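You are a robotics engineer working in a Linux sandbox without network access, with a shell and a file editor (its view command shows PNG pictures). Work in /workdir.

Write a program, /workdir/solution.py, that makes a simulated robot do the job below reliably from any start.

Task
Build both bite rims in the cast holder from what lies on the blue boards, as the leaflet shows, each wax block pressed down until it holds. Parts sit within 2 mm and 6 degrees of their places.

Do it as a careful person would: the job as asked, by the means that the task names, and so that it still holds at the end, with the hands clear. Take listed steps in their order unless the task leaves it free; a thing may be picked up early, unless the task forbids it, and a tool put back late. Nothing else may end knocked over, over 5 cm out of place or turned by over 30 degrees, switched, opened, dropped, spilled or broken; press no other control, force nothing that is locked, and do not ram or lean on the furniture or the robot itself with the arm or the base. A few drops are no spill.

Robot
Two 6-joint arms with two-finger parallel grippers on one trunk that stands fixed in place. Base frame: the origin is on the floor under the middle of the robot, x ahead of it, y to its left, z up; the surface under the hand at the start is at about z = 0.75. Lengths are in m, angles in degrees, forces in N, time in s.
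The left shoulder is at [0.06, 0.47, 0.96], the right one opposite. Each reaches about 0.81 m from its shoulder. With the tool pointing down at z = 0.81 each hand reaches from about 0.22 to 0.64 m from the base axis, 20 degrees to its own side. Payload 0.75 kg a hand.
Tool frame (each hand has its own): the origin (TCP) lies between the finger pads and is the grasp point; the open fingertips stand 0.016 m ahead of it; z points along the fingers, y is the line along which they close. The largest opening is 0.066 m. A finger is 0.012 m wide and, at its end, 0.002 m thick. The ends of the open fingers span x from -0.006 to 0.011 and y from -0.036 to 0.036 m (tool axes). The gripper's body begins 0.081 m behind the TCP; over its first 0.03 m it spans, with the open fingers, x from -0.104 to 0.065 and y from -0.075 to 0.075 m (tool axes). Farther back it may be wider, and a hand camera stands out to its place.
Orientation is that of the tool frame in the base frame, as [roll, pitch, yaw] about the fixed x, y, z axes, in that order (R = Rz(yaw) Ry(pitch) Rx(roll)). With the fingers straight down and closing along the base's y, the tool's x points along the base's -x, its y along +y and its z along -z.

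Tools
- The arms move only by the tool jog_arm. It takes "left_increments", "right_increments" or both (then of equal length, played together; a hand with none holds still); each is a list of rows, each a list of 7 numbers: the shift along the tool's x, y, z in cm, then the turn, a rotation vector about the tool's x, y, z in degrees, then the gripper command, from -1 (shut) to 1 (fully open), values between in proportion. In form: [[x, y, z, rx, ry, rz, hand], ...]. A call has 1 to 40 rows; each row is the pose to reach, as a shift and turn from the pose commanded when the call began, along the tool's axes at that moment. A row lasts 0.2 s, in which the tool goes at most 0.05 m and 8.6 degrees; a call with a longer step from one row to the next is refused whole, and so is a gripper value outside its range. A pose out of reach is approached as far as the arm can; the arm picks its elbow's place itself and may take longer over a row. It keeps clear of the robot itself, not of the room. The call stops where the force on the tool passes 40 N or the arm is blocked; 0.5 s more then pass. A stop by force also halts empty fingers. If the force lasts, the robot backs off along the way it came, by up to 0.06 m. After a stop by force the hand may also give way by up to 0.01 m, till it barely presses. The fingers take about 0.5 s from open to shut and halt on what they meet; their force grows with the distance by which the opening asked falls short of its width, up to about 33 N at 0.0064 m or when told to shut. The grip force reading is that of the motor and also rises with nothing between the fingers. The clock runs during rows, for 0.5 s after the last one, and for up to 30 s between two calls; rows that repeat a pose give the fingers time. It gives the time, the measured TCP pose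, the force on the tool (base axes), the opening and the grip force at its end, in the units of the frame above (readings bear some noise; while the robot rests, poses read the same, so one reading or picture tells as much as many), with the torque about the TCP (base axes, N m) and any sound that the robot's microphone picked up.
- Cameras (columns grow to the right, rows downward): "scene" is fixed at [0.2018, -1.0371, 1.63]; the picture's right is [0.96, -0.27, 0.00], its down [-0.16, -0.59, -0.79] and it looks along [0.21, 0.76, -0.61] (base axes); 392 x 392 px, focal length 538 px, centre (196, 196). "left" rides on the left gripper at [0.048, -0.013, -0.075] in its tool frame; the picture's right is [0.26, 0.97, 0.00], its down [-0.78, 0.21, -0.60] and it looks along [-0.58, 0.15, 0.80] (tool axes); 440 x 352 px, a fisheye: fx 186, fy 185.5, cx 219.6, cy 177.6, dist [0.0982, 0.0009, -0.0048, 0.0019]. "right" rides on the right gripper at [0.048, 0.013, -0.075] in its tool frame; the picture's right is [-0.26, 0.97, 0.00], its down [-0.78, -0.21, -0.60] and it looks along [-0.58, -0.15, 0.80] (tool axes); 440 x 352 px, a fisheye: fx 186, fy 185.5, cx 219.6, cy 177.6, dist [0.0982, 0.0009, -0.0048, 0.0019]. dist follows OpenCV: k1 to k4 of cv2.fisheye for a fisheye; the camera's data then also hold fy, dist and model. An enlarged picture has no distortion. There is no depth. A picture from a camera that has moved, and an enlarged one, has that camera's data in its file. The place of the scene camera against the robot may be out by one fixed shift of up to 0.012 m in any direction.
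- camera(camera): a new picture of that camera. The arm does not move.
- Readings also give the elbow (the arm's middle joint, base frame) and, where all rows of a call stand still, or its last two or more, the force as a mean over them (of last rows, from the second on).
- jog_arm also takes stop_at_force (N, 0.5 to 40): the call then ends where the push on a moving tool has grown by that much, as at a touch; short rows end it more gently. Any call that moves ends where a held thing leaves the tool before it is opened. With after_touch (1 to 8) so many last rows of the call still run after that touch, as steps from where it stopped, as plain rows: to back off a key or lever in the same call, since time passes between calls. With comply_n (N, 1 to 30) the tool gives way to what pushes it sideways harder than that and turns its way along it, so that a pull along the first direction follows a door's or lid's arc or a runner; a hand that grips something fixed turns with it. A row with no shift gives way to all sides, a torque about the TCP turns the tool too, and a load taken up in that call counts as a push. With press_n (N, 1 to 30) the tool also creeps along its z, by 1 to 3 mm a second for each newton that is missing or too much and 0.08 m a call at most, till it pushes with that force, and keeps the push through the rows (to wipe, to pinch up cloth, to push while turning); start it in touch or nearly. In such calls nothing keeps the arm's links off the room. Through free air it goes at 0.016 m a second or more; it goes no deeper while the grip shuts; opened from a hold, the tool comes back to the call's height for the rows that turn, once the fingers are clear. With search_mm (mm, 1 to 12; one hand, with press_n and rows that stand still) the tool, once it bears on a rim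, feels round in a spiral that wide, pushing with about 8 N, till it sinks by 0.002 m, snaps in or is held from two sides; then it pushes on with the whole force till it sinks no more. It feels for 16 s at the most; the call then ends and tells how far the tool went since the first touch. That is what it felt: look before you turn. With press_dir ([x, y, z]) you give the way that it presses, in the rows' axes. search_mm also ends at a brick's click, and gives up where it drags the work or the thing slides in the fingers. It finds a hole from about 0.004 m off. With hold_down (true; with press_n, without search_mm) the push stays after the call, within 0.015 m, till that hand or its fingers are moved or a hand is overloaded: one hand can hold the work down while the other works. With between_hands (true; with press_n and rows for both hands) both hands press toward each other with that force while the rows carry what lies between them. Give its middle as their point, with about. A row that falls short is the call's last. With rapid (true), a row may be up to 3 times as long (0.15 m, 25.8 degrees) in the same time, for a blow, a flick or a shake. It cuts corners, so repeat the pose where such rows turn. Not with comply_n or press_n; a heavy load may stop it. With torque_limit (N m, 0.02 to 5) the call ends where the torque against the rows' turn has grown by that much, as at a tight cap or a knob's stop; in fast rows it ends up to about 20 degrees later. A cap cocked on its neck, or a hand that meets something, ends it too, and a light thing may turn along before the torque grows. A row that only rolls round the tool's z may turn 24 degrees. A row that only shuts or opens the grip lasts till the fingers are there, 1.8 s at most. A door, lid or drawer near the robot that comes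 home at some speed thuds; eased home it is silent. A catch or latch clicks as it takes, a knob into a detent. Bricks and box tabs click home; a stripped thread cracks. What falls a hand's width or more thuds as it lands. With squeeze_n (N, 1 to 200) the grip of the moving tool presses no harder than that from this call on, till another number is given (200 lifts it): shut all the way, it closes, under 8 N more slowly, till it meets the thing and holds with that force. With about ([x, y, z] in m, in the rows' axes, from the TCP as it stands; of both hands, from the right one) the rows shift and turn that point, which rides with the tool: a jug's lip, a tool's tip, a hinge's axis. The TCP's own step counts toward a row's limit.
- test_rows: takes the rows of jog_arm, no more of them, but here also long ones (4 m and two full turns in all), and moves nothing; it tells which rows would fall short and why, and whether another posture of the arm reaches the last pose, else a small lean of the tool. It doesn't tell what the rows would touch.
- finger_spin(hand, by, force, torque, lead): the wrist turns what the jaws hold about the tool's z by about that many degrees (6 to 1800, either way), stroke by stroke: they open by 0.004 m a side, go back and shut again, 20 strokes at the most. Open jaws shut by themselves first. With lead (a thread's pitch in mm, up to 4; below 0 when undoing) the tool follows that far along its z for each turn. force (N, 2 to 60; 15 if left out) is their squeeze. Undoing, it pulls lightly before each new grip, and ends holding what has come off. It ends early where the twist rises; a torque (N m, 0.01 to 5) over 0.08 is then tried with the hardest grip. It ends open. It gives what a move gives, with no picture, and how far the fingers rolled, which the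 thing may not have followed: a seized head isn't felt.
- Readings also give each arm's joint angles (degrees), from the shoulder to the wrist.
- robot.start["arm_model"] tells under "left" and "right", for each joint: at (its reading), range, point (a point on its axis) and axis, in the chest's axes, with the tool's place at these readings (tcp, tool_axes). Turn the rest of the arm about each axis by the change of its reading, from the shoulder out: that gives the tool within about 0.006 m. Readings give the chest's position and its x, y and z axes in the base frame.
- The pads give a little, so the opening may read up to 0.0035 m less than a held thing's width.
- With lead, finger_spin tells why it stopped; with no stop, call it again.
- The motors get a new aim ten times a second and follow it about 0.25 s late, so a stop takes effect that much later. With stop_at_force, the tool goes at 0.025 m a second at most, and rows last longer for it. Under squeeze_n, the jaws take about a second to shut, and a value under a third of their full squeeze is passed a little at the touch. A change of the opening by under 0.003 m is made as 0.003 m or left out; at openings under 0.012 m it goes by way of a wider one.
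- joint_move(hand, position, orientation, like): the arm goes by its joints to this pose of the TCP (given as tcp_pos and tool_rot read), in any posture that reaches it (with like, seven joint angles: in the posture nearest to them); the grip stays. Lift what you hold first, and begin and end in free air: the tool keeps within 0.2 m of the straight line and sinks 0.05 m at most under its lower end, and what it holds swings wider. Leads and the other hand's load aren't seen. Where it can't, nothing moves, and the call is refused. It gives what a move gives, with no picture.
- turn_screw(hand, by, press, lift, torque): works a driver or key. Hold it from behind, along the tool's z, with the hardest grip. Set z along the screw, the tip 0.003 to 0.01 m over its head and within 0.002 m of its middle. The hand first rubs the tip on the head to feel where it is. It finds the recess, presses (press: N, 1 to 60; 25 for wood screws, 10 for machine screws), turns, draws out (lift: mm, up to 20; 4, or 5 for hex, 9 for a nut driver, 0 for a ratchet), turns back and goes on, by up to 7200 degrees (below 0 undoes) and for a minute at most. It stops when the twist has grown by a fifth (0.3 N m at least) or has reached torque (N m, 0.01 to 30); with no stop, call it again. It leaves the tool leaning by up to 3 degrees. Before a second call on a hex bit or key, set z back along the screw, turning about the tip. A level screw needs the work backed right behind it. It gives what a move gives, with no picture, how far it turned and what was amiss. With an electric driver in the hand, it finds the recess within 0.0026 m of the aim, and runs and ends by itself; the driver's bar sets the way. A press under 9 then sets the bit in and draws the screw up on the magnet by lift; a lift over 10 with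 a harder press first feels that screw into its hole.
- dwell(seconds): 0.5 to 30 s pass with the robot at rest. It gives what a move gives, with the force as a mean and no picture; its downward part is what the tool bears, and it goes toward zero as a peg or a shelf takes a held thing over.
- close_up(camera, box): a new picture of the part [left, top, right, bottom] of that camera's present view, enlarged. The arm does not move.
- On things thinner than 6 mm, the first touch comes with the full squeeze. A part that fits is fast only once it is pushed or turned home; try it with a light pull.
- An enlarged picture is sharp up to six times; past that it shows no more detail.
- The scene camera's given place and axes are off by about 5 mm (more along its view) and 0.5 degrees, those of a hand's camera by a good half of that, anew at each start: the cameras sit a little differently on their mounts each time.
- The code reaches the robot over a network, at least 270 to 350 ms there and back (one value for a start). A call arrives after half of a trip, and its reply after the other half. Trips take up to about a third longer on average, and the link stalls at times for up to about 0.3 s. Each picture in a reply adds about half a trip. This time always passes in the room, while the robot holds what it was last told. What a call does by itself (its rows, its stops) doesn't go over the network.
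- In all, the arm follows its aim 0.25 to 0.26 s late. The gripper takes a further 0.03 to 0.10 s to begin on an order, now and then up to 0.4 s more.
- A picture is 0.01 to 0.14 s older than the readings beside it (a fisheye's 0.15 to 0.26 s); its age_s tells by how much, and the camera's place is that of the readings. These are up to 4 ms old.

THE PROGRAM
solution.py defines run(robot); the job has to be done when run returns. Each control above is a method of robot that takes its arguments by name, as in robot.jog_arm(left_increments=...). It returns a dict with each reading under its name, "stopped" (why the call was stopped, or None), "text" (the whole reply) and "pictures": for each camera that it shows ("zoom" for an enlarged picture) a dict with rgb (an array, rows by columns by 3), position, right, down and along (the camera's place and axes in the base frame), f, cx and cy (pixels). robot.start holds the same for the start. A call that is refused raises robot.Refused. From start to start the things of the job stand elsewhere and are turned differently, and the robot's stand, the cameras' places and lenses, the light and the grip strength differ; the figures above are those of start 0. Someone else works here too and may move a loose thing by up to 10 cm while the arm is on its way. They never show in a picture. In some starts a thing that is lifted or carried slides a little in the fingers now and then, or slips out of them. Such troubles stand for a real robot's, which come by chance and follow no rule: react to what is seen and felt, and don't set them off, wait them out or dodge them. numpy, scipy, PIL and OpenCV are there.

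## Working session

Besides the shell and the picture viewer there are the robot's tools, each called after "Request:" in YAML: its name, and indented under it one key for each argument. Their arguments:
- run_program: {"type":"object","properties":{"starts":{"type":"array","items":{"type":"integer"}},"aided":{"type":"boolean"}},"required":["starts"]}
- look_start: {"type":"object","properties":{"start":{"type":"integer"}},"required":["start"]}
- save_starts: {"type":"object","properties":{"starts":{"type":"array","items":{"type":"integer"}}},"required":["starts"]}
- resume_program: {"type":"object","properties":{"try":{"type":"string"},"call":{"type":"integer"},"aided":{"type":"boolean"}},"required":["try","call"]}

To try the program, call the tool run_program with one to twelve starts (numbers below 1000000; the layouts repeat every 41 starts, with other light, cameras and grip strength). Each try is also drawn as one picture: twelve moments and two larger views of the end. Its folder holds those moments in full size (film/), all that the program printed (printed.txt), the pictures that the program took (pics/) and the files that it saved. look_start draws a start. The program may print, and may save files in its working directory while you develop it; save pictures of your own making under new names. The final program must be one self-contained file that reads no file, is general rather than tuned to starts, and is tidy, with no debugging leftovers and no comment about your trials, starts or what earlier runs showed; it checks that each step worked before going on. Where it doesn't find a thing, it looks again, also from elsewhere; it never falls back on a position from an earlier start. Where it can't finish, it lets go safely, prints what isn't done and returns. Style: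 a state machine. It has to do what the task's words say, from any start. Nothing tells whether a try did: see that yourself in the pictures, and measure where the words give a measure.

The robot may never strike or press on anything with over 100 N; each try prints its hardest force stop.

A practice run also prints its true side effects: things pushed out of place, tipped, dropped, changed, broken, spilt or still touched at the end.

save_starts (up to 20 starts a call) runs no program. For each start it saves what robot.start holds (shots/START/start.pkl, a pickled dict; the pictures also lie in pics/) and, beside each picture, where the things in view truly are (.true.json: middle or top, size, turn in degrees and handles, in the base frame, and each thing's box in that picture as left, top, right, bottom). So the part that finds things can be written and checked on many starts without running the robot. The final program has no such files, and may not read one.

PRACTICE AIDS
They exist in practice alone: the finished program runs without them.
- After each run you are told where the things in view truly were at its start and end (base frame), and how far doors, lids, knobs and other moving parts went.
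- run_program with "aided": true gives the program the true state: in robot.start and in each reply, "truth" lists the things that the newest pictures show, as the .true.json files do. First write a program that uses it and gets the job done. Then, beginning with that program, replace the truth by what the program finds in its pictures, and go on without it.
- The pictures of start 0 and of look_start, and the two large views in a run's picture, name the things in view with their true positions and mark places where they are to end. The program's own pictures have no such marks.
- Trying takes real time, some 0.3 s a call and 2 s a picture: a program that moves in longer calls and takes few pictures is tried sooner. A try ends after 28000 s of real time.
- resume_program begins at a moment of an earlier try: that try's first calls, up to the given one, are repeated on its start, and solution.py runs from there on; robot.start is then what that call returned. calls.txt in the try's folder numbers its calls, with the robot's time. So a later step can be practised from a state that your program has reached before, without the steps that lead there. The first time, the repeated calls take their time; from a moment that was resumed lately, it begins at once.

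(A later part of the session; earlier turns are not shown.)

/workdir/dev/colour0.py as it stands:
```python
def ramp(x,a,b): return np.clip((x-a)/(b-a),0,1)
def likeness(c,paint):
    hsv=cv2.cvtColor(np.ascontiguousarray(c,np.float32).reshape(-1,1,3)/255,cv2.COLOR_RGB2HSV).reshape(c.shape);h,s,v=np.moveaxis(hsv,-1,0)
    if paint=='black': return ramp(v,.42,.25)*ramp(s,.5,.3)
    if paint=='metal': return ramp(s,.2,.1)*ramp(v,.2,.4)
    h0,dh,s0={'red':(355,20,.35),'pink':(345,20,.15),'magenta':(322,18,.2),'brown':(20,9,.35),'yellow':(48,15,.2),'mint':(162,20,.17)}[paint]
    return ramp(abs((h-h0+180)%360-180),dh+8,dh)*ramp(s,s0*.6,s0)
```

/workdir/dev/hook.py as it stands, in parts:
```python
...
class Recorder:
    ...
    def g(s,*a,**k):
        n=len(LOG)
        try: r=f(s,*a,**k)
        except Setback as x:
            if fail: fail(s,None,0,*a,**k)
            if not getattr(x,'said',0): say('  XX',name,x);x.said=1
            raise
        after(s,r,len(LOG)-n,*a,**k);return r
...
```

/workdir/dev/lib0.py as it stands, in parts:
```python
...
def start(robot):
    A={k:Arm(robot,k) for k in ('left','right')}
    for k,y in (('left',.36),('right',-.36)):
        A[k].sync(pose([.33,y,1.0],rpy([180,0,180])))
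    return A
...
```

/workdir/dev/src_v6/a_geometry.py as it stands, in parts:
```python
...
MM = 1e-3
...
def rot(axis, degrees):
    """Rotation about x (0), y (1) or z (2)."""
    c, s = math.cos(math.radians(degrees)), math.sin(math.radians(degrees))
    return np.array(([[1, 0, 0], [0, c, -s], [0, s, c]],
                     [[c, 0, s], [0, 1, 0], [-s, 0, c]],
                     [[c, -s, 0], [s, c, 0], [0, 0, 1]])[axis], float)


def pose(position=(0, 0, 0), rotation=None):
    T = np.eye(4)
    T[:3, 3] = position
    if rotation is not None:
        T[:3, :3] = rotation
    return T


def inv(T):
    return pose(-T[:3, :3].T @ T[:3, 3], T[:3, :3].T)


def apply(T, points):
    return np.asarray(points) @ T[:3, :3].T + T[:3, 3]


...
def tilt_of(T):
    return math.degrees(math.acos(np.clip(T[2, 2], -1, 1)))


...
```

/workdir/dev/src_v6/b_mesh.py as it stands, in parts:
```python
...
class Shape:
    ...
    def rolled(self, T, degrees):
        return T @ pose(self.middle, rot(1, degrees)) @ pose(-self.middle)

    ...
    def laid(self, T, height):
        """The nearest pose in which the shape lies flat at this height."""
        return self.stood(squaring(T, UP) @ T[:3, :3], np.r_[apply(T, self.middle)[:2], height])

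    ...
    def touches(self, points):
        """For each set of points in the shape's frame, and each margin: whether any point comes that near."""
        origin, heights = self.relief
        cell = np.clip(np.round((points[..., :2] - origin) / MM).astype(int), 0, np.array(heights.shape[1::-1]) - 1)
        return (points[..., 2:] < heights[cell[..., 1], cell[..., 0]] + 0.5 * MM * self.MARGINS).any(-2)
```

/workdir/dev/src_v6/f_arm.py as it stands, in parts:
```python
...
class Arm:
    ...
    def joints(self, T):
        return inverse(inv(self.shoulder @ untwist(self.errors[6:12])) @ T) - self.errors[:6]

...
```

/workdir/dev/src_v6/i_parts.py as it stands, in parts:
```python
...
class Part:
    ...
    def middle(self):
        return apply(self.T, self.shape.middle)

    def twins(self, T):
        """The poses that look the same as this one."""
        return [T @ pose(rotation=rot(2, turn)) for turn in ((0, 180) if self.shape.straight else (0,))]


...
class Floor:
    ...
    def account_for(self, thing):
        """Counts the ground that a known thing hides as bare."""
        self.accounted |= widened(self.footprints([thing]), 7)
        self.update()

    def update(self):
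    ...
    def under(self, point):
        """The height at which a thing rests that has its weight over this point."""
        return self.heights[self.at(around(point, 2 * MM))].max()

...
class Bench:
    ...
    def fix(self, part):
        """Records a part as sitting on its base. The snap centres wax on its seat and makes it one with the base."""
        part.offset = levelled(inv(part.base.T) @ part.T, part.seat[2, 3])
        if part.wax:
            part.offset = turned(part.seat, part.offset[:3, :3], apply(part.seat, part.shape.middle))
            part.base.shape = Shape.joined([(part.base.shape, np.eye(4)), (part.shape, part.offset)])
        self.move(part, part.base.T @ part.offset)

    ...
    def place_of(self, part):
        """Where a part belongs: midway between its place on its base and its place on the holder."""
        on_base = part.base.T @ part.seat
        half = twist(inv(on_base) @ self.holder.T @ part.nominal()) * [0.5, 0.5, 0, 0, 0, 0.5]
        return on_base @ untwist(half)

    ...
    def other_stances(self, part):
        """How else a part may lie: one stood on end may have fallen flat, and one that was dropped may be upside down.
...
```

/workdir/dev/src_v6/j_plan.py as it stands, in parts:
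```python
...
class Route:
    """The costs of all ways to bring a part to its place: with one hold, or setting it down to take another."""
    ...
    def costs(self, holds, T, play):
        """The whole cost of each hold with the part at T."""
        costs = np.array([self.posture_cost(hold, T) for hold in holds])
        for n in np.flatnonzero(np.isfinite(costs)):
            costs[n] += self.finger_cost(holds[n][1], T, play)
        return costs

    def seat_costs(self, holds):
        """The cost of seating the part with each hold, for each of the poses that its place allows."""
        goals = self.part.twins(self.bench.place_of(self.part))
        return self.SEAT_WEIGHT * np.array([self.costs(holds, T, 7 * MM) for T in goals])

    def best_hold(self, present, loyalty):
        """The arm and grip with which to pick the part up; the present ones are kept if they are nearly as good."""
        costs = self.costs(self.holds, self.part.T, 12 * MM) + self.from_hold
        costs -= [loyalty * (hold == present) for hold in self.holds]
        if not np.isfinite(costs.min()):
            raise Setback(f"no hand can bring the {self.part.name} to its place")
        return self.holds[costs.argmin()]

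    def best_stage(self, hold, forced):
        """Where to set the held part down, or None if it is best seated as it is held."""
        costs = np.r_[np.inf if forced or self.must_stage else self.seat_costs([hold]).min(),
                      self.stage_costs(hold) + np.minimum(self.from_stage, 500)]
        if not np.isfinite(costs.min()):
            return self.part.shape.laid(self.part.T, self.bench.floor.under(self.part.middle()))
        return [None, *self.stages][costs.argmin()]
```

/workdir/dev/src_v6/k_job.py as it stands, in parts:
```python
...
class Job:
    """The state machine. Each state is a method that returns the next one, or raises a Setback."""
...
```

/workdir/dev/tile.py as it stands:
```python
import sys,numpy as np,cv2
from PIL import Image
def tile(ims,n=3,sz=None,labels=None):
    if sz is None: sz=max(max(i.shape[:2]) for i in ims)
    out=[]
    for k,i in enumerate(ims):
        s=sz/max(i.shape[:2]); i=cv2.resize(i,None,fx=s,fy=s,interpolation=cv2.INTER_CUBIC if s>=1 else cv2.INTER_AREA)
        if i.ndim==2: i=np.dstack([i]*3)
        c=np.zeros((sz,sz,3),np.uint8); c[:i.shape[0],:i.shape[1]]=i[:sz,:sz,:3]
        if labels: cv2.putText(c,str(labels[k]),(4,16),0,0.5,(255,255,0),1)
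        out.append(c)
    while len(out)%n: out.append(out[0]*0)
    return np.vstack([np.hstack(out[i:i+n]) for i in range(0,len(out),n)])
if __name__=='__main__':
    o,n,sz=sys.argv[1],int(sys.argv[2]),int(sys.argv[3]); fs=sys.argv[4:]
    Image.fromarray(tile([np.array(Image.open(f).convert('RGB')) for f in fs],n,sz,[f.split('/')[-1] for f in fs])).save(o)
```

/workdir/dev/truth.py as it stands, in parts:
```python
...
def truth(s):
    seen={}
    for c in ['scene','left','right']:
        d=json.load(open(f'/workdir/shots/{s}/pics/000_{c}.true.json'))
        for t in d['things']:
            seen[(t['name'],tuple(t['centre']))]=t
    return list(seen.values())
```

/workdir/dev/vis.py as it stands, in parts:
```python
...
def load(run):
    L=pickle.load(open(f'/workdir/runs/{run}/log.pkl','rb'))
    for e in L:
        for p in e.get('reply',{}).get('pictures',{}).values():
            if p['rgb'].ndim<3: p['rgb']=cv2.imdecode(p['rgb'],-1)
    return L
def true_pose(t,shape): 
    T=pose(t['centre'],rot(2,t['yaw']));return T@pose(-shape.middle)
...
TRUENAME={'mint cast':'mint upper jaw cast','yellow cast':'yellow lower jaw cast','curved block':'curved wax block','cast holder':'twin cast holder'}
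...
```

```bash
cd /workdir; cat src/d_picture.py src/e_fit.py src/g_find.py src/h_calibrate.py
```

```text
# ------------------------------------------------------------------ pictures

# Each paint's hue (degrees), its least and greatest saturation, and how far it may stray from those.
PAINTS = {"red": (1, 0.48, 0.8, 0.09), "pink": (350, 0.24, 0.48, 0.08), "magenta": (323, 0.24, 0.65, 0.1),
          "brown": (22, 0.4, 0.75, 0.07), "yellow": (44, 0.24, 0.58, 0.07), "mint": (162, 0.23, 0.36, 0.08),
          "blue": (213, 0.38, 0.6, 0.1), "bench": (150, 0.04, 0.08, 0.07), "metal": (220, 0, 0.04, 0.1),
          "black": (0, 0, 0, 0.45)}


def ramp(value, start, end):
    return np.clip((value - start) / (end - start), 0, 1)


def likeness(colours, paint):
    """How well colours suit a paint, from 0 to 1. Overexposure bleaches a paint and shifts its hue."""
    hue, least, greatest, stray = PAINTS[paint]
    hsv = cv2.cvtColor(np.float32(colours / 255).reshape(-1, 1, 3), cv2.COLOR_RGB2HSV).reshape(colours.shape)
    chroma, value = hsv[..., 1] * np.exp(1j * np.radians(hsv[..., 0] - hue)), hsv[..., 2]
    glare = ramp(value, 0.88, 1)
    off = abs(chroma - np.clip(chroma.real, least * (1 - 0.75 * glare), greatest))
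    lit = {"black": ramp(value, 0.42, 0.25), "metal": ramp(value, 0.2, 0.4),
           "bench": ramp(value, 0.1, 0.18) * (1 - glare)}.get(paint, ramp(value, 0.08, 0.2))
    return lit / (1 + (off / stray) ** 4)


def painted(colours, shape):
    """How well colours suit any of a shape's paints."""
    return np.max([likeness(colours, paint) for paint in set(shape.paint)], axis=0)


def white_balance(shot):
    """Gains that make the fingers in a hand's picture as black as they are."""
    colours = shot["rgb"][130:300].reshape(-1, 3) + 1.0
    dark = colours[abs(colours.mean(1) - 45) < 25]
    return np.array([1.03, 1, 0.99]) / np.median(dark / dark[:, 1:2], axis=0)


class Picture:
    """A camera picture, plain or fisheye, with its colours balanced by `gain`, taken from the pose `T`."""

    def __init__(self, shot, gain=1.0, T=None):
        rgb = shot["rgb"].astype(np.float32)
        rgb *= 1 + (gain - 1) * ramp(rgb.max(2, keepdims=True), 255, 220)
        self.rgb = cv2.GaussianBlur(rgb, (0, 0), 0.7)
        self.f, self.centre = shot["f"], np.array([shot["cx"], shot["cy"]]) - 0.5
        self.focal = np.array([shot["f"], shot.get("fy", shot["f"])])
        self.dist = shot.get("dist") if shot.get("model") == "fisheye" else None
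        self.T = T

    def project(self, points):
        """Pixels of points given in the camera's frame."""
        side, depth = points[..., :2], points[..., 2:]
        if self.dist is None:
            return self.centre + self.focal * side / np.maximum(depth, 1e-4)
        angle = np.arctan2(np.linalg.norm(side, axis=-1, keepdims=True), depth)
        return self.centre + self.focal * unit(side) * angle * np.polyval([*self.dist[::-1], 1], angle ** 2)

    def shows(self, points, border=3):
        pixels = self.project(points)
        inside = ((pixels > border) & (pixels < np.array(self.rgb.shape[1::-1]) - 1 - border)).all(-1)
        return inside & (unit(points)[..., 2] > 0.47)

    def sample(self, grid):
        """Colours at a grid of points."""
        return cv2.remap(self.rgb, self.project(grid).astype(np.float32), None, cv2.INTER_LINEAR,
                         borderMode=cv2.BORDER_REPLICATE)


# ------------------------------------------------------------------ fitting shapes to edges

@dataclass(eq=False)
class Body:
    """A shape and its pose in the camera's frame. A fixed one only hides others.

    A fit tells the length of edge in view, the share of it that was found, and a merit that also counts how closely."""
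    shape: Shape
    T: np.ndarray
    fixed: bool = False
    seen: float = 0.0
    score: float = 0.0
    merit: float = 0.0


@dataclass
class Link:
    """Expects `body` at `offset` in the frame of `anchor` (None: the camera), with the covariance `doubt`."""
    anchor: Body
    body: Body
    offset: np.ndarray
    doubt: np.ndarray


def hidden(points, triangles, margin=0.5 * MM):
    """Which points (camera frame) lie behind one of the triangles."""
    a, b, c = triangles.astype(np.float32).transpose(1, 0, 2)
    normal = np.cross(b - a, c - a)
    reach = (normal * a).sum(1)
    front = reach < 0
    a, b, c, normal, reach = a[front], b[front], c[front], normal[front], reach[front]
    near = (points - margin * unit(points)).astype(np.float32)
    behind = near @ normal.T < reach
    for p, q in ((a, b), (b, c), (c, a)):
        behind &= near @ np.cross(p, q).T <= 0
    return behind.any(1)


class Outline:
    """The visible edge points of a body, each with the line across the edge along which to search."""

    def __init__(self, body, triangles, pictures):
        shape, T = body.shape, body.T
        facing = np.einsum("nij,nj->ni", shape.sides, inv(T)[:3, 3] - shape.ends[:, 0]) > 0
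        contour = facing[:, 0] != facing[:, 1]
        index = np.flatnonzero((contour | (shape.sharp & facing.all(1)))[shape.edge])
        points = apply(T, shape.points[index])
        across = np.cross(unit(points), shape.steps[index] @ T[:3, :3].T)
        length = np.linalg.norm(across, axis=1)
        across = unit(across) * np.where(facing[shape.edge[index], 0], 1, -1)[:, None]
        source = np.full(len(index), -1)
        for n, picture in sorted(enumerate(pictures), key=lambda item: item[1].f):
            source[picture.shows(points)] = n
        keep = (source >= 0) & (length > 0.2 * MM)
        keep[keep] = ~hidden(points[keep] + 0.15 * MM * across[keep], triangles)
        self.body, self.index, self.source = body, index[keep], source[keep]
        self.points, self.across, self.length = points[keep], across[keep], length[keep]
        edge = shape.edge[self.index]
        self.contour, self.paint = contour[edge], shape.paint[edge]
        self.foot = self.contour & ((shape.sides[edge] @ (pictures[0].T @ T)[2, :3]).min(1) < -0.6)

    def scan(self, pictures, reach):
        """Rates every place on the search lines as the edge: a step in colour, with the body's paint inside.

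        The paint counts less at a body's foot, where a glossy flank mirrors the ground."""
        self.pixel = np.linalg.norm(self.points, axis=1) / np.array([p.f for p in pictures])[self.source]
        step = np.maximum(0.7 * self.pixel, reach / 24)
        half = min(int(reach / step.min()), 24) + 5
        self.offsets = step[:, None] * np.arange(-half, half + 1)
        lines = self.points[:, None] + self.offsets[..., None] * self.across[:, None]
        colours = np.zeros(lines.shape, np.float32)
        for n, picture in enumerate(pictures):
            if (self.source == n).any():
                colours[self.source == n] = picture.sample(lines[self.source == n])
        own = np.zeros(self.offsets.shape, np.float32)
        for paint in set(self.paint):
            own[self.paint == paint] = likeness(colours[self.paint == paint], paint)
        light = np.log(colours + 20)
        change = np.roll(light, -1, 1) - np.roll(light, 1, 1)
        grey = change.mean(2, keepdims=True)
        slope = np.sqrt(grey[..., 0] ** 2 + 3 * ((change - grey) ** 2).sum(2))
        before, after = np.roll(slope, 1, 1), np.roll(slope, -1, 1)
        peak = (slope >= before) & (slope > after)
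        self.offsets += peak * step[:, None] * 0.5 * (after - before) / np.maximum(2 * slope - before - after, 1e-6)
        inside = np.maximum(np.roll(own, 2, 1), np.roll(own, 3, 1))
        outside = np.minimum(np.roll(own, -2, 1), np.roll(own, -3, 1))
        inside = np.maximum(inside, 0.4 * self.foot[:, None])
        fits = inside * np.where(self.contour[:, None], 1 - 0.75 * outside, 0.6 * outside)
        self.rating = peak * slope ** 2 / (slope ** 2 + 0.12 ** 2) * (0.02 + fits)
        self.rating[:, :3] = self.rating[:, -3:] = 0

    def misses(self, width):
        """How far each point is from its likeliest edge now, how sure that edge is, and its variance."""
        now = apply(self.body.T, self.body.shape.points[self.index])
        gap = self.offsets - ((now - self.points) * self.across).sum(1, keepdims=True)
        odds = self.rating * np.exp(-0.5 * (gap / np.hypot(width, 0.6 * self.pixel[:, None])) ** 2)
        total = odds.sum(1) + 1e-9
        miss = (odds * gap).sum(1) / total
        variance = (odds * (gap - miss[:, None]) ** 2).sum(1) / total
        return miss, total / (total + 0.15), variance + (0.15 * MM) ** 2 + (0.4 * self.pixel) ** 2 + (width / 4) ** 2

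    def equations(self, width):
        miss, sure, variance = self.misses(width)
        across = self.across @ self.body.T[:3, :3]
        slopes = np.c_[across, np.cross(self.body.shape.points[self.index], across)]
        return slopes, miss, sure / variance * self.length / (6 * MM)


def fit(pictures, bodies, links, widths=(2, 1, 0.5, 0.3)):
    """Moves the free bodies until their edges lie on those in the pictures, searching ever nearer (mm)."""
    free = [body for body in bodies if not body.fixed]
    slot = {body: slice(6 * n, 6 * n + 6) for n, body in enumerate(free)}
    for width in np.array(widths) * MM:
        triangles = np.concatenate([apply(body.T, body.shape.triangles) for body in bodies])
        outlines = [Outline(body, triangles, pictures) for body in free]
        outlines = [outline for outline in outlines if len(outline.index) > 3]
        for outline in outlines:
            outline.scan(pictures, 2.5 * width)
        for _ in range(4):
            H, g = np.diag(np.tile(spread(100, 90) ** -2, len(free))), np.zeros(6 * len(free))
            for outline in outlines:
                slopes, miss, weight = outline.equations(width)
                H[slot[outline.body], slot[outline.body]] += slopes.T * weight @ slopes
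                g[slot[outline.body]] += slopes.T @ (weight * miss)
            for link in links:
                between = link.body.T if link.anchor is None else inv(link.anchor.T) @ link.body.T
                slopes = np.zeros((6, len(g)))
                if link.body in slot:
                    slopes[:, slot[link.body]] = np.eye(6)
                if link.anchor in slot:
                    slopes[:, slot[link.anchor]] = -adjoint(inv(between))
                weighted = np.linalg.solve(link.doubt, slopes).T
                H += weighted @ slopes
                g -= weighted @ twist(inv(link.offset) @ between)
            change = np.linalg.solve(H, g)
            for body in free:
                body.T = body.T @ untwist(change[slot[body]])
    for outline in outlines:
        body, weight = outline.body, outline.length * np.where(outline.contour & ~outline.foot, 1, 0.5)
        miss, sure, _ = outline.misses(0.3 * MM)
        body.seen, body.score = weight.sum(), np.average(sure, weights=weight)
        body.merit = body.score - 0.5 * math.sqrt(np.average(miss ** 2, weights=weight * sure)) / MM
    return outlines



# ------------------------------------------------------------------ finding things

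class PlanView:
    """A picture redrawn as seen from straight above, true to scale at the height of `centre`."""

    def __init__(self, picture, blinds, centre, half, pixel):
        ticks = np.arange(-round(half / pixel), round(half / pixel) + 1) * pixel
        self.grid = centre + np.dstack([*np.meshgrid(ticks, ticks), np.zeros((len(ticks),) * 2)])
        points = apply(inv(picture.T), self.grid)
        self.pixel, self.rgb = pixel, picture.sample(points)
        covered = hidden(points[::2, ::2].reshape(-1, 3), apply(blinds.T, blinds.shape.triangles))
        covered = cv2.resize(covered.reshape(points[::2, ::2].shape[:2]).astype(np.uint8), points.shape[:2])
        self.valid = picture.shows(points) & ~cv2.dilate(covered, np.ones((7, 7))).astype(bool)

    def stamp(self, polygons, half):
        """A mask that holds these polygons, given about its middle."""
        half = round(half / self.pixel)
        mask = np.zeros((2 * half + 1,) * 2, np.uint8)
        for polygon in np.round((polygons[..., :2] / self.pixel + half) * 16).astype(np.int32):
            cv2.fillConvexPoly(mask, polygon, 255, cv2.LINE_8, 4)
        return mask.astype(np.float32) / 255

    def best_matches(self, evidence, templates):
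        """For each template, its best rating and the place of that."""
        for template in templates:
            rating = cv2.filter2D(evidence * self.valid, -1, template, borderType=cv2.BORDER_CONSTANT)
            place = np.unravel_index(rating.argmax(), rating.shape)
            yield rating[place], self.grid[place]


def guess_holder(picture, blinds, centre):
    """Likely poses of the holder, from the two dark rims of its pockets."""
    top = 15 * MM
    view = PlanView(picture, blinds, np.r_[centre[:2], TABLE + top], 0.22, 2 * MM)
    light = np.log(view.rgb.mean(2) + 20)
    dark = np.minimum(cv2.morphologyEx(light, cv2.MORPH_BLACKHAT, np.ones((6, 6))), 0.6)
    rims = HOLDER.triangles[(HOLDER.triangles[:, :, 2] > top).all(1)]
    yaws = np.arange(0, 360, 5)
    masks = [view.stamp(rims @ rot(2, yaw).T, 0.1) for yaw in yaws]
    templates = [cv2.GaussianBlur(mask, (0, 0), 0.8) - cv2.GaussianBlur(mask, (0, 0), 4) for mask in masks]
    matches = list(view.best_matches(dark, templates))
    ratings = np.array([rating for rating, _ in matches])
    best = ratings.argmax()
    opposite = np.where(abs((yaws - yaws[best]) % 360 - 180) < 20, ratings, -np.inf).argmax()
    return [pose(matches[n][1] - top * UP, rot(2, yaws[n])) for n in (best, opposite)]


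def guess_part(shape, picture, blinds, centre, half):
    """Likely poses of a part, from the patches of its paint: a few turns for each patch."""
    width = (shape.high - shape.low)[:2].mean()
    view = PlanView(picture, blinds, centre, half, 2 * MM)
    evidence = painted(view.rgb, shape) * view.valid
    patch = (cv2.GaussianBlur(evidence, (0, 0), 0.35 * width / view.pixel)
             - cv2.GaussianBlur(evidence, (0, 0), 0.7 * width / view.pixel))
    peaks = (patch == cv2.dilate(patch, np.ones((9, 9)))) & (patch > 0.04)
    for spot in view.grid[peaks][np.argsort(-patch[peaks])[:3]]:
        near = PlanView(picture, blinds, spot, 0.8 * width + 12 * MM, width / 36)
        sight = (spot - picture.T[:3, 3]) / (spot - picture.T[:3, 3])[2]
        yaws = np.arange(0, 360, 10)
        templates = []
        for yaw in yaws:
            corners = (shape.triangles - shape.middle) @ rot(2, yaw).T
            mask = near.stamp(corners - corners[..., 2:] * sight, width + 6 * MM)
            templates.append((1.6 * mask - 0.6 * cv2.dilate(mask, np.ones((7, 7)))) / mask.sum())
        matches = list(near.best_matches(painted(near.rgb, shape), templates))
        ratings = np.array([rating for rating, _ in matches])
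        tops = [n for n in np.argsort(-ratings) if ratings[n] >= max(ratings[n - 1], ratings[n - len(yaws) + 1])]
        if ratings.max() > 0.25:
            yield [pose(matches[n][1], rot(2, yaws[n])) @ pose(-shape.middle)
                   for n in tops[:5] if ratings[n] > 0.85 * ratings.max()]


def silhouette(picture, body):
    filled = np.zeros(picture.rgb.shape[:2], np.uint8)
    for corners in apply(body.T, body.shape.triangles):
        cv2.fillConvexPoly(filled, np.clip(picture.project(corners), -999, 999).round().astype(np.int32), 1)
    return filled


def coverage(picture, body, blinds):
    """How much of a body's outline is filled with its paint, and how much of a band just outside it."""
    inside, free = silhouette(picture, body), silhouette(picture, blinds) == 0
    band = np.ones((2 * round(2 * MM * picture.f / np.linalg.norm(body.T[:3, 3])) + 1,) * 2)
    ring = (cv2.dilate(inside, band) > cv2.dilate(inside, np.ones((3, 3)))) & free
    own = painted(picture.rgb, body.shape)
    inside = (inside > 0) & free
    return own[inside].sum() / (inside.sum() + 1), own[ring].sum() / (ring.sum() + 1)


ROUGH, FINE = (3, 2, 1.2, 0.6, 0.3), (1.5, 0.8, 0.4, 0.3)


def best_fit(pictures, shape, guesses, blinds, doubt):
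    """Fits a shape from each guess (room poses) and returns the body that suits the pictures best."""
    bodies = [Body(shape, inv(pictures[0].T) @ guess) for guess in guesses]
    for body in bodies:
        fit(pictures, [body, blinds], [Link(None, body, body.T, doubt)], ROUGH)
    return max(bodies, key=lambda body: body.score)


def sight_part(shape, arm, picture, centre, half):
    """Yields the rating and room pose of each likely part of this shape in an enlarged picture."""
    fingers = arm.fingers()
    for guesses in guess_part(shape, picture, fingers, centre, half):
        if shape.straight:
            guesses.append(shape.rolled(guesses[0], 90))
        body = best_fit([picture], shape, guesses, fingers, within([5, 5, 3], [8, 8, 10]))
        inside, ring = coverage(picture, body, fingers)
        T = picture.T @ body.T
        if picture.shows(apply(body.T, shape.corners)).all():
            yield body.score * (inside - 0.5 * ring), shape.rolled(T, -90) if shape.straight and toppled(T) else T


# ------------------------------------------------------------------ calibration

@dataclass
class Sighting:
    """Where an arm's camera saw the holder and the fingers, in its own frame."""
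    arm: Arm
    q: np.ndarray
    picture: Picture
    holder: np.ndarray
    fingers: np.ndarray = None


def sight_holder(arm, shape, centre, known=()):
    """Searches a new picture for the holder, which has this shape by now. Returns a sighting or None."""
    wide, fingers = arm.picture(), arm.fingers()
    guesses = guess_holder(wide, fingers, centre)
    pictures = [wide, arm.close_up(apply(guesses[0], HOLDER.corners))]
    body = best_fit(pictures, shape, [*guesses, *known], fingers, within(8, 4))
    return Sighting(arm, arm.q, wide, body.T) if body.score > 0.45 and body.seen > 0.3 else None


def calibrate(arms, sightings):
    """Sets the arms' errors so that all sightings agree. Returns the holder's pose and the misfit of each sighting."""
    def holder_at(x):
        return pose([x[0], x[1], TABLE], rot(2, x[2]))

    def misfits(x):
        for arm, errors in zip(arms, x[3:].reshape(2, -1)):
            arm.errors = errors * arm.ERROR_SPREAD
        return np.array([gap_between(holder_at(x), s.arm.camera(s.q) @ s.holder, HOLDER.middle)
                         for s in sightings]) / [0.3, 0.3, 0.4, 0.2, 0.2, 0.12]

    def residuals(x):
        rows = [misfits(x).ravel(), x[3:]]
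        for arm in arms:
            own = [s for s in sightings if s.arm is arm]
            rows.append(np.mean([(arm.tool(s.q) - arm.shoulder @ forward(s.q))[:3, 3] for s in own], 0) / (3 * MM))
            rows += [twist(arm.lens() @ s.fingers) / spread(0.3, 0.3) for s in own if s.fingers is not None]
        return np.concatenate(rows)

    seen = sightings[0].arm.camera(sightings[0].q) @ sightings[0].holder
    start = np.r_[seen[:2, 3], yaw_of(seen), np.concatenate([arm.errors / arm.ERROR_SPREAD for arm in arms])]
    x = least_squares(residuals, start, x_scale="jac", loss="soft_l1", f_scale=2.5, ftol=1e-4).x
    return holder_at(x), np.linalg.norm(misfits(x), axis=1)


def sight_fingers(sighting):
    body = Body(fingers_shape(66), inv(sighting.arm.lens()))
    fit([sighting.picture], [body], [Link(None, body, body.T, within(3, 0.25))], (4, 3, 2, 1, 0.5, 0.3))
    sighting.fingers = body.T if body.score > 0.5 else None
```

```bash
cd /workdir/dev; export OMP_NUM_THREADS=1; (python plantest.py 21 27 > /tmp/a.txt 2>&1 &) ; python plantest.py 28 20; sleep 5; cat /tmp/a.txt; cat truth.py; python - <<'E'
from truth import truth
for s in range(31):
    t=[t for t in truth(s) if 'holder' in t['name']]
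    print(s,[(x['centre'],x['yaw']) for x in t])
E
```

```text
import json
def truth(s):
    seen={}
    for c in ['scene','left','right']:
        d=json.load(open(f'/workdir/shots/{s}/pics/000_{c}.true.json'))
        for t in d['things']:
            seen[(t['name'],tuple(t['centre']))]=t
    return list(seen.values())
0 [([0.395, -0.041, 0.758], 169.0)]
1 [([0.524, 0.006, 0.758], 148.0)]
2 [([0.406, 0.12, 0.758], -63.0)]
3 [([0.522, -0.046, 0.758], -93.0)]
4 [([0.546, -0.086, 0.758], 1.0)]
5 [([0.59, 0.075, 0.758], 84.0)]
6 [([0.535, -0.006, 0.758], 156.0)]
7 [([0.418, 0.129, 0.758], -43.0)]
8 [([0.475, 0.018, 0.758], -76.0)]
9 [([0.522, 0.054, 0.758], 157.0)]
10 [([0.485, -0.013, 0.758], -84.0)]
11 [([0.503, 0.058, 0.758], -89.0)]
12 [([0.507, 0.027, 0.758], -88.0)]
13 [([0.37, 0.173, 0.758], 174.0)]
14 [([0.542, 0.06, 0.758], 155.0)]
15 [([0.543, 0.028, 0.758], -92.0)]
16 [([0.443, 0.008, 0.758], -77.0)]
17 [([0.438, 0.038, 0.758], 179.0)]
18 [([0.399, -0.03, 0.758], -135.0)]
19 [([0.569, -0.033, 0.758], -40.0)]
20 [([0.532, -0.005, 0.758], -15.0)]
21 [([0.587, 0.075, 0.758], -90.0)]
22 [([0.512, 0.016, 0.758], -109.0)]
23 [([0.526, 0.074, 0.758], 20.0)]
24 [([0.42, 0.009, 0.758], 154.0)]
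25 [([0.474, 0.057, 0.758], -14.0)]
26 [([0.409, 0.018, 0.758], -87.0)]
27 [([0.57, 0.026, 0.758], -174.0)]
28 [([0.566, 0.072, 0.758], -52.0)]
29 [([0.448, 0.028, 0.758], -7.0)]
30 [([0.511, -0.037, 0.758], 4.0)]Traceback (most recent call last):
  File "/workdir/dev/plantest.py", line 25, in <module>
    j=world(s);o='';t0=time.time()
  File "/workdir/dev/plantest.py", line 11, in world
    t=[t for t in tr if t['name']==n and t not in used][0];used.append(t);p.T=true_pose(t,p.shape)
      ~~~~~~~~~~~~~~~~~~~~~~~~~~~~~~~~~~~~~~~~~~~~~~~~~^^^
IndexError: list index out of range
```

```bash
cd /workdir; cat shots/21/pics/*scene.true.json | python -c "
import json,sys
d=json.load(sys.stdin)
for t in (d if isinstance(d,list) else d['things']): print({k:v for k,v in t.items() if k!='box'})"; ls shots/21/pics
```

```text
{'name': 'twin cast holder', 'centre': [0.587, 0.075, 0.758], 'size': [0.176, 0.086, 0.016], 'yaw': -90.0, 'tilt': 0, 'foot_top_z': [0.75, 0.766]}
{'name': 'mint upper jaw cast', 'centre': [0.523, 0.427, 0.769], 'size': [0.058, 0.057, 0.023], 'yaw': 63.0, 'tilt': 0, 'foot_top_z': [0.758, 0.781]}
{'name': 'upper baseplate', 'centre': [0.452, 0.036, 0.755], 'size': [0.056, 0.055, 0.01], 'yaw': -35.0, 'tilt': 0, 'foot_top_z': [0.75, 0.76]}
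{'name': 'yellow lower jaw cast', 'centre': [0.484, -0.138, 0.774], 'size': [0.058, 0.057, 0.032], 'yaw': -137.0, 'tilt': 0, 'foot_top_z': [0.758, 0.79]}
{'name': 'lower baseplate', 'centre': [0.537, -0.309, 0.759], 'size': [0.056, 0.045, 0.01], 'yaw': 134.0, 'tilt': 8, 'foot_top_z': [0.75, 0.769]}
{'name': 'curved wax block', 'centre': [0.496, 0.336, 0.764], 'size': [0.049, 0.026, 0.012], 'yaw': 142.0, 'tilt': 0, 'foot_top_z': [0.758, 0.77]}
{'name': 'straight red wax block', 'centre': [0.512, 0.17, 0.756], 'size': [0.01, 0.024, 0.012], 'yaw': -91.0, 'tilt': 0, 'foot_top_z': [0.75, 0.762]}
{'name': 'straight red wax block', 'centre': [0.46, 0.113, 0.756], 'size': [0.01, 0.024, 0.012], 'yaw': -97.0, 'tilt': 0, 'foot_top_z': [0.75, 0.762]}
{'name': 'straight pink wax block', 'centre': [0.575, 0.189, 0.756], 'size': [0.01, 0.029, 0.012], 'yaw': -75.0, 'tilt': 0, 'foot_top_z': [0.75, 0.762]}
{'name': 'straight pink wax block', 'centre': [0.606, -0.066, 0.755], 'size': [0.01, 0.029, 0.012], 'yaw': -64.0, 'tilt': 90, 'foot_top_z': [0.75, 0.76]}
{'name': 'left bite rim board', 'centre': [0.511, 0.341, 0.754], 'size': [0.2, 0.19, 0.008], 'yaw': -97.0, 'tilt': 0, 'foot_top_z': [0.75, 0.758]}
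{'name': 'right bite rim board', 'centre': [0.526, -0.189, 0.754], 'size': [0.2, 0.19, 0.008], 'yaw': -84.0, 'tilt': 0, 'foot_top_z': [0.75, 0.758]}
000_left.json
000_left.png
000_left.true.json
000_right.json
000_right.png
000_right.true.json
000_scene.json
000_scene.png
000_scene.true.json
```

```bash
cd /workdir/dev; cat /tmp/a.txt; ls ../runs/021_start21; python - <<'E'
from truth import truth
for s in (20,21,27,28):
    print(s)
    for t in truth(s): print('  ',t['name'],t['centre'],t['yaw'],t['tilt'])
E
```

```text
calls.txt
film
film.png
floor.pkl
log.pkl
notes.pkl
pics
printed.txt
solution.py
trace.txt
20
   twin cast holder [0.532, -0.005, 0.758] -15.0 0
   mint upper jaw cast [0.407, 0.277, 0.769] -146.0 0
   upper baseplate [0.539, 0.279, 0.763] 0.0 0
   yellow lower jaw cast [0.471, -0.22, 0.774] 148.0 0
   lower baseplate [0.453, -0.326, 0.763] -135.0 0
   curved wax block [0.42, 0.154, 0.756] -172.0 0
   straight red wax block [0.569, 0.22, 0.762] 66.0 38
   straight red wax block [0.486, 0.392, 0.764] -95.0 0
   straight pink wax block [0.57, 0.153, 0.756] -96.0 0
   straight pink wax block [0.659, -0.129, 0.756] 170.0 0
   right bite rim board [0.459, -0.236, 0.754] -93.0 0
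   left bite rim board [0.463, 0.293, 0.754] -85.0 0
   brass flame snuffer [0.627, 0.192, 0.756] -100.0 5
21
   twin cast holder [0.587, 0.075, 0.758] -90.0 0
   mint upper jaw cast [0.523, 0.427, 0.769] 63.0 0
   upper baseplate [0.452, 0.036, 0.755] -35.0 0
   yellow lower jaw cast [0.484, -0.138, 0.774] -137.0 0
   lower baseplate [0.537, -0.309, 0.759] 134.0 8
   curved wax block [0.496, 0.336, 0.764] 142.0 0
   straight red wax block [0.512, 0.17, 0.756] -91.0 0
   straight red wax block [0.46, 0.113, 0.756] -97.0 0
   straight pink wax block [0.575, 0.189, 0.756] -75.0 0
   straight pink wax block [0.606, -0.066, 0.755] -64.0 90
   left bite rim board [0.511, 0.341, 0.754] -97.0 0
   right bite rim board [0.526, -0.189, 0.754] -84.0 0
27
   twin cast holder [0.57, 0.026, 0.758] -174.0 0
   mint upper jaw cast [0.515, 0.304, 0.769] 132.0 0
   upper baseplate [0.596, 0.175, 0.763] 95.0 0
   yellow lower jaw cast [0.6, -0.075, 0.766] 85.0 0
   lower baseplate [0.495, -0.273, 0.763] -76.0 0
   curved wax block [0.484, 0.155, 0.764] 130.0 0
   straight red wax block [0.502, 0.421, 0.756] -133.0 0
   straight red wax block [0.436, 0.241, 0.764] -71.0 0
   straight pink wax block [0.427, 0.046, 0.756] -44.0 0
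   straight pink wax block [0.415, -0.222, 0.761] 98.0 22
   left bite rim board [0.523, 0.25, 0.754] -78.0 0
   right bite rim board [0.525, -0.246, 0.754] -79.0 0
28
   twin cast holder [0.566, 0.072, 0.758] -52.0 0
   mint upper jaw cast [0.416, 0.46, 0.761] 120.0 0
   upper baseplate [0.424, 0.293, 0.763] -169.0 0
   yellow lower jaw cast [0.596, -0.103, 0.771] 93.0 10
   lower baseplate [0.427, 0.111, 0.755] -69.0 0
   curved wax block [0.537, 0.451, 0.756] -147.0 0
   straight red wax block [0.447, 0.038, 0.756] -72.0 0
   straight red wax block [0.533, 0.292, 0.764] 83.0 0
   straight pink wax block [0.478, -0.186, 0.764] 29.0 0
   right bite rim board [0.482, -0.142, 0.754] -89.0 0
   left bite rim board [0.465, 0.3, 0.754] -90.0 0
   brass flame snuffer [0.627, 0.242, 0.756] -100.0 5
```

View /workdir/shots/21/pics/000_scene.png

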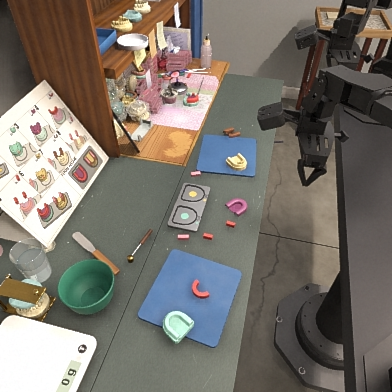

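```bash
cd /workdir/dev; cat > plantest.py <<'E'
from vis import *
from truth import truth
SIDE=int(os.environ.get('SIDE',90))
class R0:
    def __init__(s,n): s.start=pickle.load(open(f'/workdir/shots/{n}/start.pkl','rb'))
def world(s):
    j=Job(R0(s));tr=truth(s);used=[]
    for p in(j.bench.holder,*j.bench.parts):
        n=TRUENAME.get(p.name) or ('straight %s wax block'%p.name.split()[1] if p.shape.straight else p.name)
        c=[t for t in tr if t['name']==n and t not in used] or [dict(centre=[.4,-.38,.756],yaw=0,tilt=0)]
        t=c[0];used.append(t);p.T=true_pose(t,p.shape)
        if t['tilt']>60: p.T=p.T@pose(p.shape.middle,rot(1,SIDE))@pose(-p.shape.middle)
    f=j.bench.floor;f.weight[:]=1;f.votes[0]=(f.cells[...,0]<max(t['centre'][0] for t in tr if 'rim board' in t['name'])+.11)
    for t in tr:
        if 'rim board' in t['name']:
            m=(abs((f.cells-t['centre'][:2])@rot(2,t['yaw'])[:2,:2])<[.1,.095]).all(-1);f.votes[1][m]=1;f.votes[0][m]=0
    for p in(j.bench.holder,*j.bench.parts):
        m=p.shape.touches(apply(inv(p.T),np.dstack([f.cells,np.full(f.SIZE,.74)])[...,None,:]))[...,0];f.votes[:,m]=0
    f.update()
    for r in('017','021'):
      if os.path.exists(f'/workdir/runs/{r}_start{s}/floor.pkl'): f.votes=pickle.load(open(f'/workdir/runs/{r}_start{s}/floor.pkl','rb')).astype(float)
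    for p in(j.bench.holder,*j.bench.parts): f.account_for(p)
    return j
def seat(j,p):
    p.T=p.base.T@p.seat;j.bench.fix(p)
if __name__=='__main__':
  for s in map(int,sys.argv[1:]):
    j=world(s);o='';t0=time.time()
    for p in j.bench.parts:
        o+=' |'
        if os.environ.get('FLIP'): p.T=p.shape.rolled(p.T,180)
        try:
            for k in range(6):
                R=Route(j.arms,j.bench,p);a,g=R.best_hold(None,0);pc=R.costs([(a,g)],p.T,12*MM)[0];st=R.best_stage((a,g),False)
                o+=' %s%d:%d'%(a.side[0],g.width*1e3,round(np.degrees(np.arcsin(-(p.T@g.T)[2,0]))))+('(%.0f)'%pc if pc>4 else '')
                if st is None: c=R.seat_costs([(a,g)]);o+=' e%d c%.0f'%(a.joints(p.twins(j.bench.place_of(p))[c.argmin()]@g.T)[2],c.min());break
                p.T=st;p.stagings+=1;o+='>%d'%tilt_of(st) if tilt_of(st)>1 else ''
                if 60<tilt_of(st)<80: p.T=j.bench.other_stances(p)[0] if 'plate' in p.name else p.shape.laid(p.T,j.bench.floor.under(p.middle()))
        except Setback: o+=' X'
        seat(j,p)
    print(s,o,'%.0fs'%(time.time()-t0))
E
export OMP_NUM_THREADS=1; (python plantest.py 21 27 > /tmp/a.txt 2>&1 &) ; python plantest.py 28 20; sleep 5; cat /tmp/a.txt
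```

```text
28  | l58:-24 e41 c6 | l55:-24 e41 c6 | l10:8 e49 c2 | l10:-16 e49 c2 | l24:16 e50 c47 | r58:-24 l58:-16 l57:-32 e47 c11 | r15:48(22) e45 c77 | r10:0 l29:-40 e66 c6 | r10:-8 l29:40(6) e45 c13 19s
20  | l57:-24 e57 c4 | l55:-8 r55:-32 e62 c2 | l10:-24 e50 c3 | l10:24 e51 c4 | l10:-8 r10:-32 e54 c3 | r58:-8 r58:48(6) e51 c23 | r55:-40(5) e44 c20 | l10:-16 r10:-40(4) e50 c5 | X 21s
21  | l58:-24 e52 c2 | l55:-16 l55:-24 e52 c2 | l10:-24 e61 c1 | l10:-24 e55 c2 | l10:-32 e54 c4 | X | r55:-8 l55:56(12) e50 c14 | l10:-40(4) e45 c7 | X 22s
27  | X | l55:-16 l15:-40(15) e53 c27 | l10:-40(5) e50 c6 | X | X | r58:-32(4) l58:-32 e52 c3 | r55:-8 l55:-32 e52 c3 | l10:-32 e41 c7 | r10:-40 e49 c5 19s
40 e49 c5 15s
```

```bash
cd /workdir/runs/021_start20; grep -n "found\|hold \|XX\|stage" trace.txt | cut -c1-200 | head -60; tail -30 trace.txt | cut -c1-200
```

```text
2: 105  208   found mint cast err[-0.6  2.3  2.3] yaw  0.8 tilt 3.1/0.0 0.59@405,279 0.73@406,279
3: 105  208   found upper baseplate err[-2.3  2.5 -1.6] yaw  0.6 tilt 8.7/0.0 0.65@538,281 0.79@536,281
4: 105  208   found curved block err[-1.2  3.3  1.4] yaw  0.0 tilt 0.3/0.0 0.66@419,155 0.71@418,155 0.71@418,157 0.65@419,156
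5: 105  208   found first red block err[-0.8  0.9 -4.1] yaw  0.2 tilt 2.5/0.0 0.40@437,156 0.54@484,394 0.53@571,218 0.58@485,392
6: 105  208   found second red block err[  2.3  -1.5 -15.3] yaw -6.4 tilt 29.3/38.0 0.40@437,156 0.54@484,394 0.53@571,218 0.58@485,392
7: 105  208   found yellow cast err[ 0.9  0.7  3.0] yaw -0.1 tilt 0.4/0.0 0.71@471,-219
8: 105  208   found lower baseplate err[ 2.4  0.6 -1.5] yaw  0.5 tilt 3.6/0.0 0.49@455,-325 0.48@455,-325 0.47@455,-325 0.47@455,-325
9: 105  208   found first pink block err[-2.1  2.0  3.0] yaw  0.6 tilt 9.2/0.0 0.68@656,-126 0.52@571,155 0.64@566,154 0.65@566,157 0.68@568,154
10: 105  208   found second pink block err[-1.1  1.3 -2.7] yaw  0.7 tilt 8.6/0.0 0.68@656,-126 0.52@571,155 0.64@566,154 0.65@566,157 0.68@568,154
11: 105  208   hold mint cast left w 57 lean -23 q [-19.2  36.3  95.4 -19.6  65.4 -47.4] cost 2.1+3.5
28: 138  276   hold upper baseplate left w 16 lean 1 q [-21.0  45.1  75.3  -6.4  56.2 127.0] cost 16.4+23.9
30: 140  283   hold upper baseplate left w 55 lean -8 q [-23.1  49.6  66.9   5.2  70.0  60.8] cost 0.0+10.8
36: 149  304   stage [ 400.0   70.0  754.8] 0 0
41: 156  321   hold upper baseplate right w 55 lean -32 q [  52.1   57.2   59.6   29.2   41.8  124.9] cost 1.5+2.1
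56: 184  381   hold curved block left w 10 lean -24 q [-32.7  51.7  67.5 -17.1  79.8 -38.3] cost 0.7+2.5
73: 214  454   hold first red block left w 10 lean -10 q [-9.9 38.5 88.5 -1.1 62.8 -8.3] cost 7.0+15.7
75: 217  467   hold first red block left w 10 lean -8 q [-9.5 37.5 90.7 -2.0 59.9 -7.3] cost 0.0+9.5
80: 226  484   stage [ 490.0  370.0  764.0] 0 0
85: 233  502   hold first red block left w 10 lean -24 q [ -0.9  34.8 100.2 -33.9  49.3 -71.4] cost 0.7+1.8
101: 259  558   hold second red block left w 10 lean -25 q [ -17.6   45.4   86.7  -48.2   31.3 -141.6] cost 36.8+7.9
103: 261  566   hold second red block left w 10 lean -4 q [ -16.8   57.3   56.8  -27.6   68.3 -162.7] cost 32.8+20.1
105: 263  572   XX best_hold no hand can bring the second red block to its place
107: 265  580   XX best_hold no hand can bring the second red block to its place
109: 267  588   XX best_hold no hand can bring the second red block to its place
111: 269  595   XX best_hold no hand can bring the second red block to its place
113: 271  602   XX best_hold no hand can bring the second red block to its place
115: 273  609   XX best_hold no hand can bring the second red block to its place
117: 275  616   XX best_hold no hand can bring the second red block to its place
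119: 277  623   XX best_hold no hand can bring the second red block to its place
121: 279  631   XX best_hold no hand can bring the second red block to its place
123: 281  638   XX best_hold no hand can bring the second red block to its place
125: 283  645   XX best_hold no hand can bring the second red block to its place
 256  553     press 2 [-5.58, 3.79, 13.97]
 257  555     grip 19.0 -> 18.9
 259  558     obs *68 69 69 s [73, 73, 77]  err[ 0.2  2.2  0.2] yaw  0.5 tilt 0.1/0.0 miss [-0.3 -0.1  0.3 -0.0  0.1  1.0] H err[ 0.6  2.4  0.1] 
 259  558 done release first red block [ 473.3   27.3  792.9]
 259  558   hold second red block left w 10 lean -25 q [ -17.6   45.4   86.7  -48.2   31.3 -141.6] cost 36.8+7.9
 261  566     obs 46 *58 44 51 s [65] A err[ -3.1  -2.4 -13.2] yaw -3.8 tilt 30.6/38.0
 261  566   hold second red block left w 10 lean -4 q [ -16.8   57.3   56.8  -27.6   68.3 -162.7] cost 32.8+20.1
 263  572     obs 35 63 35 *66 s [72] A err[ -9.0  -3.5 -22.5] yaw 25.0 tilt 115.2/38.0
 263  572   XX best_hold no hand can bring the second red block to its place
 265  580 done recover second red block [ 560.0  217.5  739.5]
 265  580   XX best_hold no hand can bring the second red block to its place
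 267  588 done recover second red block [ 560.0  217.5  739.5]
 267  588   XX best_hold no hand can bring the second red block to its place
 269  595 done recover second red block [ 560.0  217.5  739.5]
 269  595   XX best_hold no hand can bring the second red block to its place
 271  602 done recover second red block [ 560.0  217.5  739.5]
 271  602   XX best_hold no hand can bring the second red block to its place
 273  609 done recover second red block [ 560.0  217.5  739.5]
 273  609   XX best_hold no hand can bring the second red block to its place
 275  616 done recover second red block [ 560.0  217.5  739.5]
 275  616   XX best_hold no hand can bring the second red block to its place
 277  623 done recover second red block [ 560.0  217.5  739.5]
 277  623   XX best_hold no hand can bring the second red block to its place
 279  631 done recover second red block [ 560.0  217.5  739.5]
 279  631   XX best_hold no hand can bring the second red block to its place
 281  638 done recover second red block [ 560.0  217.5  739.5]
 281  638   XX best_hold no hand can bring the second red block to its place
 283  645 done recover second red block [ 560.0  217.5  739.5]
 283  645   XX best_hold no hand can bring the second red block to its place
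 285  652 done recover second red block [ 560.0  217.5  739.5]
```

```bash
cd /workdir/dev; cat look.py; export OMP_NUM_THREADS=1; python look.py 600 2 021_start20:261,263
```

```text
from vis import *
ims=[];lab=[];sz=int(sys.argv[1]);cols=int(sys.argv[2])
for spec in sys.argv[3:]:
    run,ns=spec.split(':');run=run if '_' in run else '015_start'+run
    L=load(run);N=notes(run)
    for n in map(int,ns.split(',')):
        a,pics,P,note=scene(L,N,n);p=P[note['part']+1];pic=pics[-1];eye=inv(pic.T)
        bodies=[Body(p.shape,eye@p.T),a.fingers()]+[Body(q.shape,eye@q.T,fixed=True) for q in P if q is not p and q.T is not None and np.linalg.norm(q.middle()-p.middle())<.1]
        ims.append(draw(pic,bodies,1.5,crop=True));lab.append(f"{run[4:]} {n}")
show(ims,cols,sz,lab)
```

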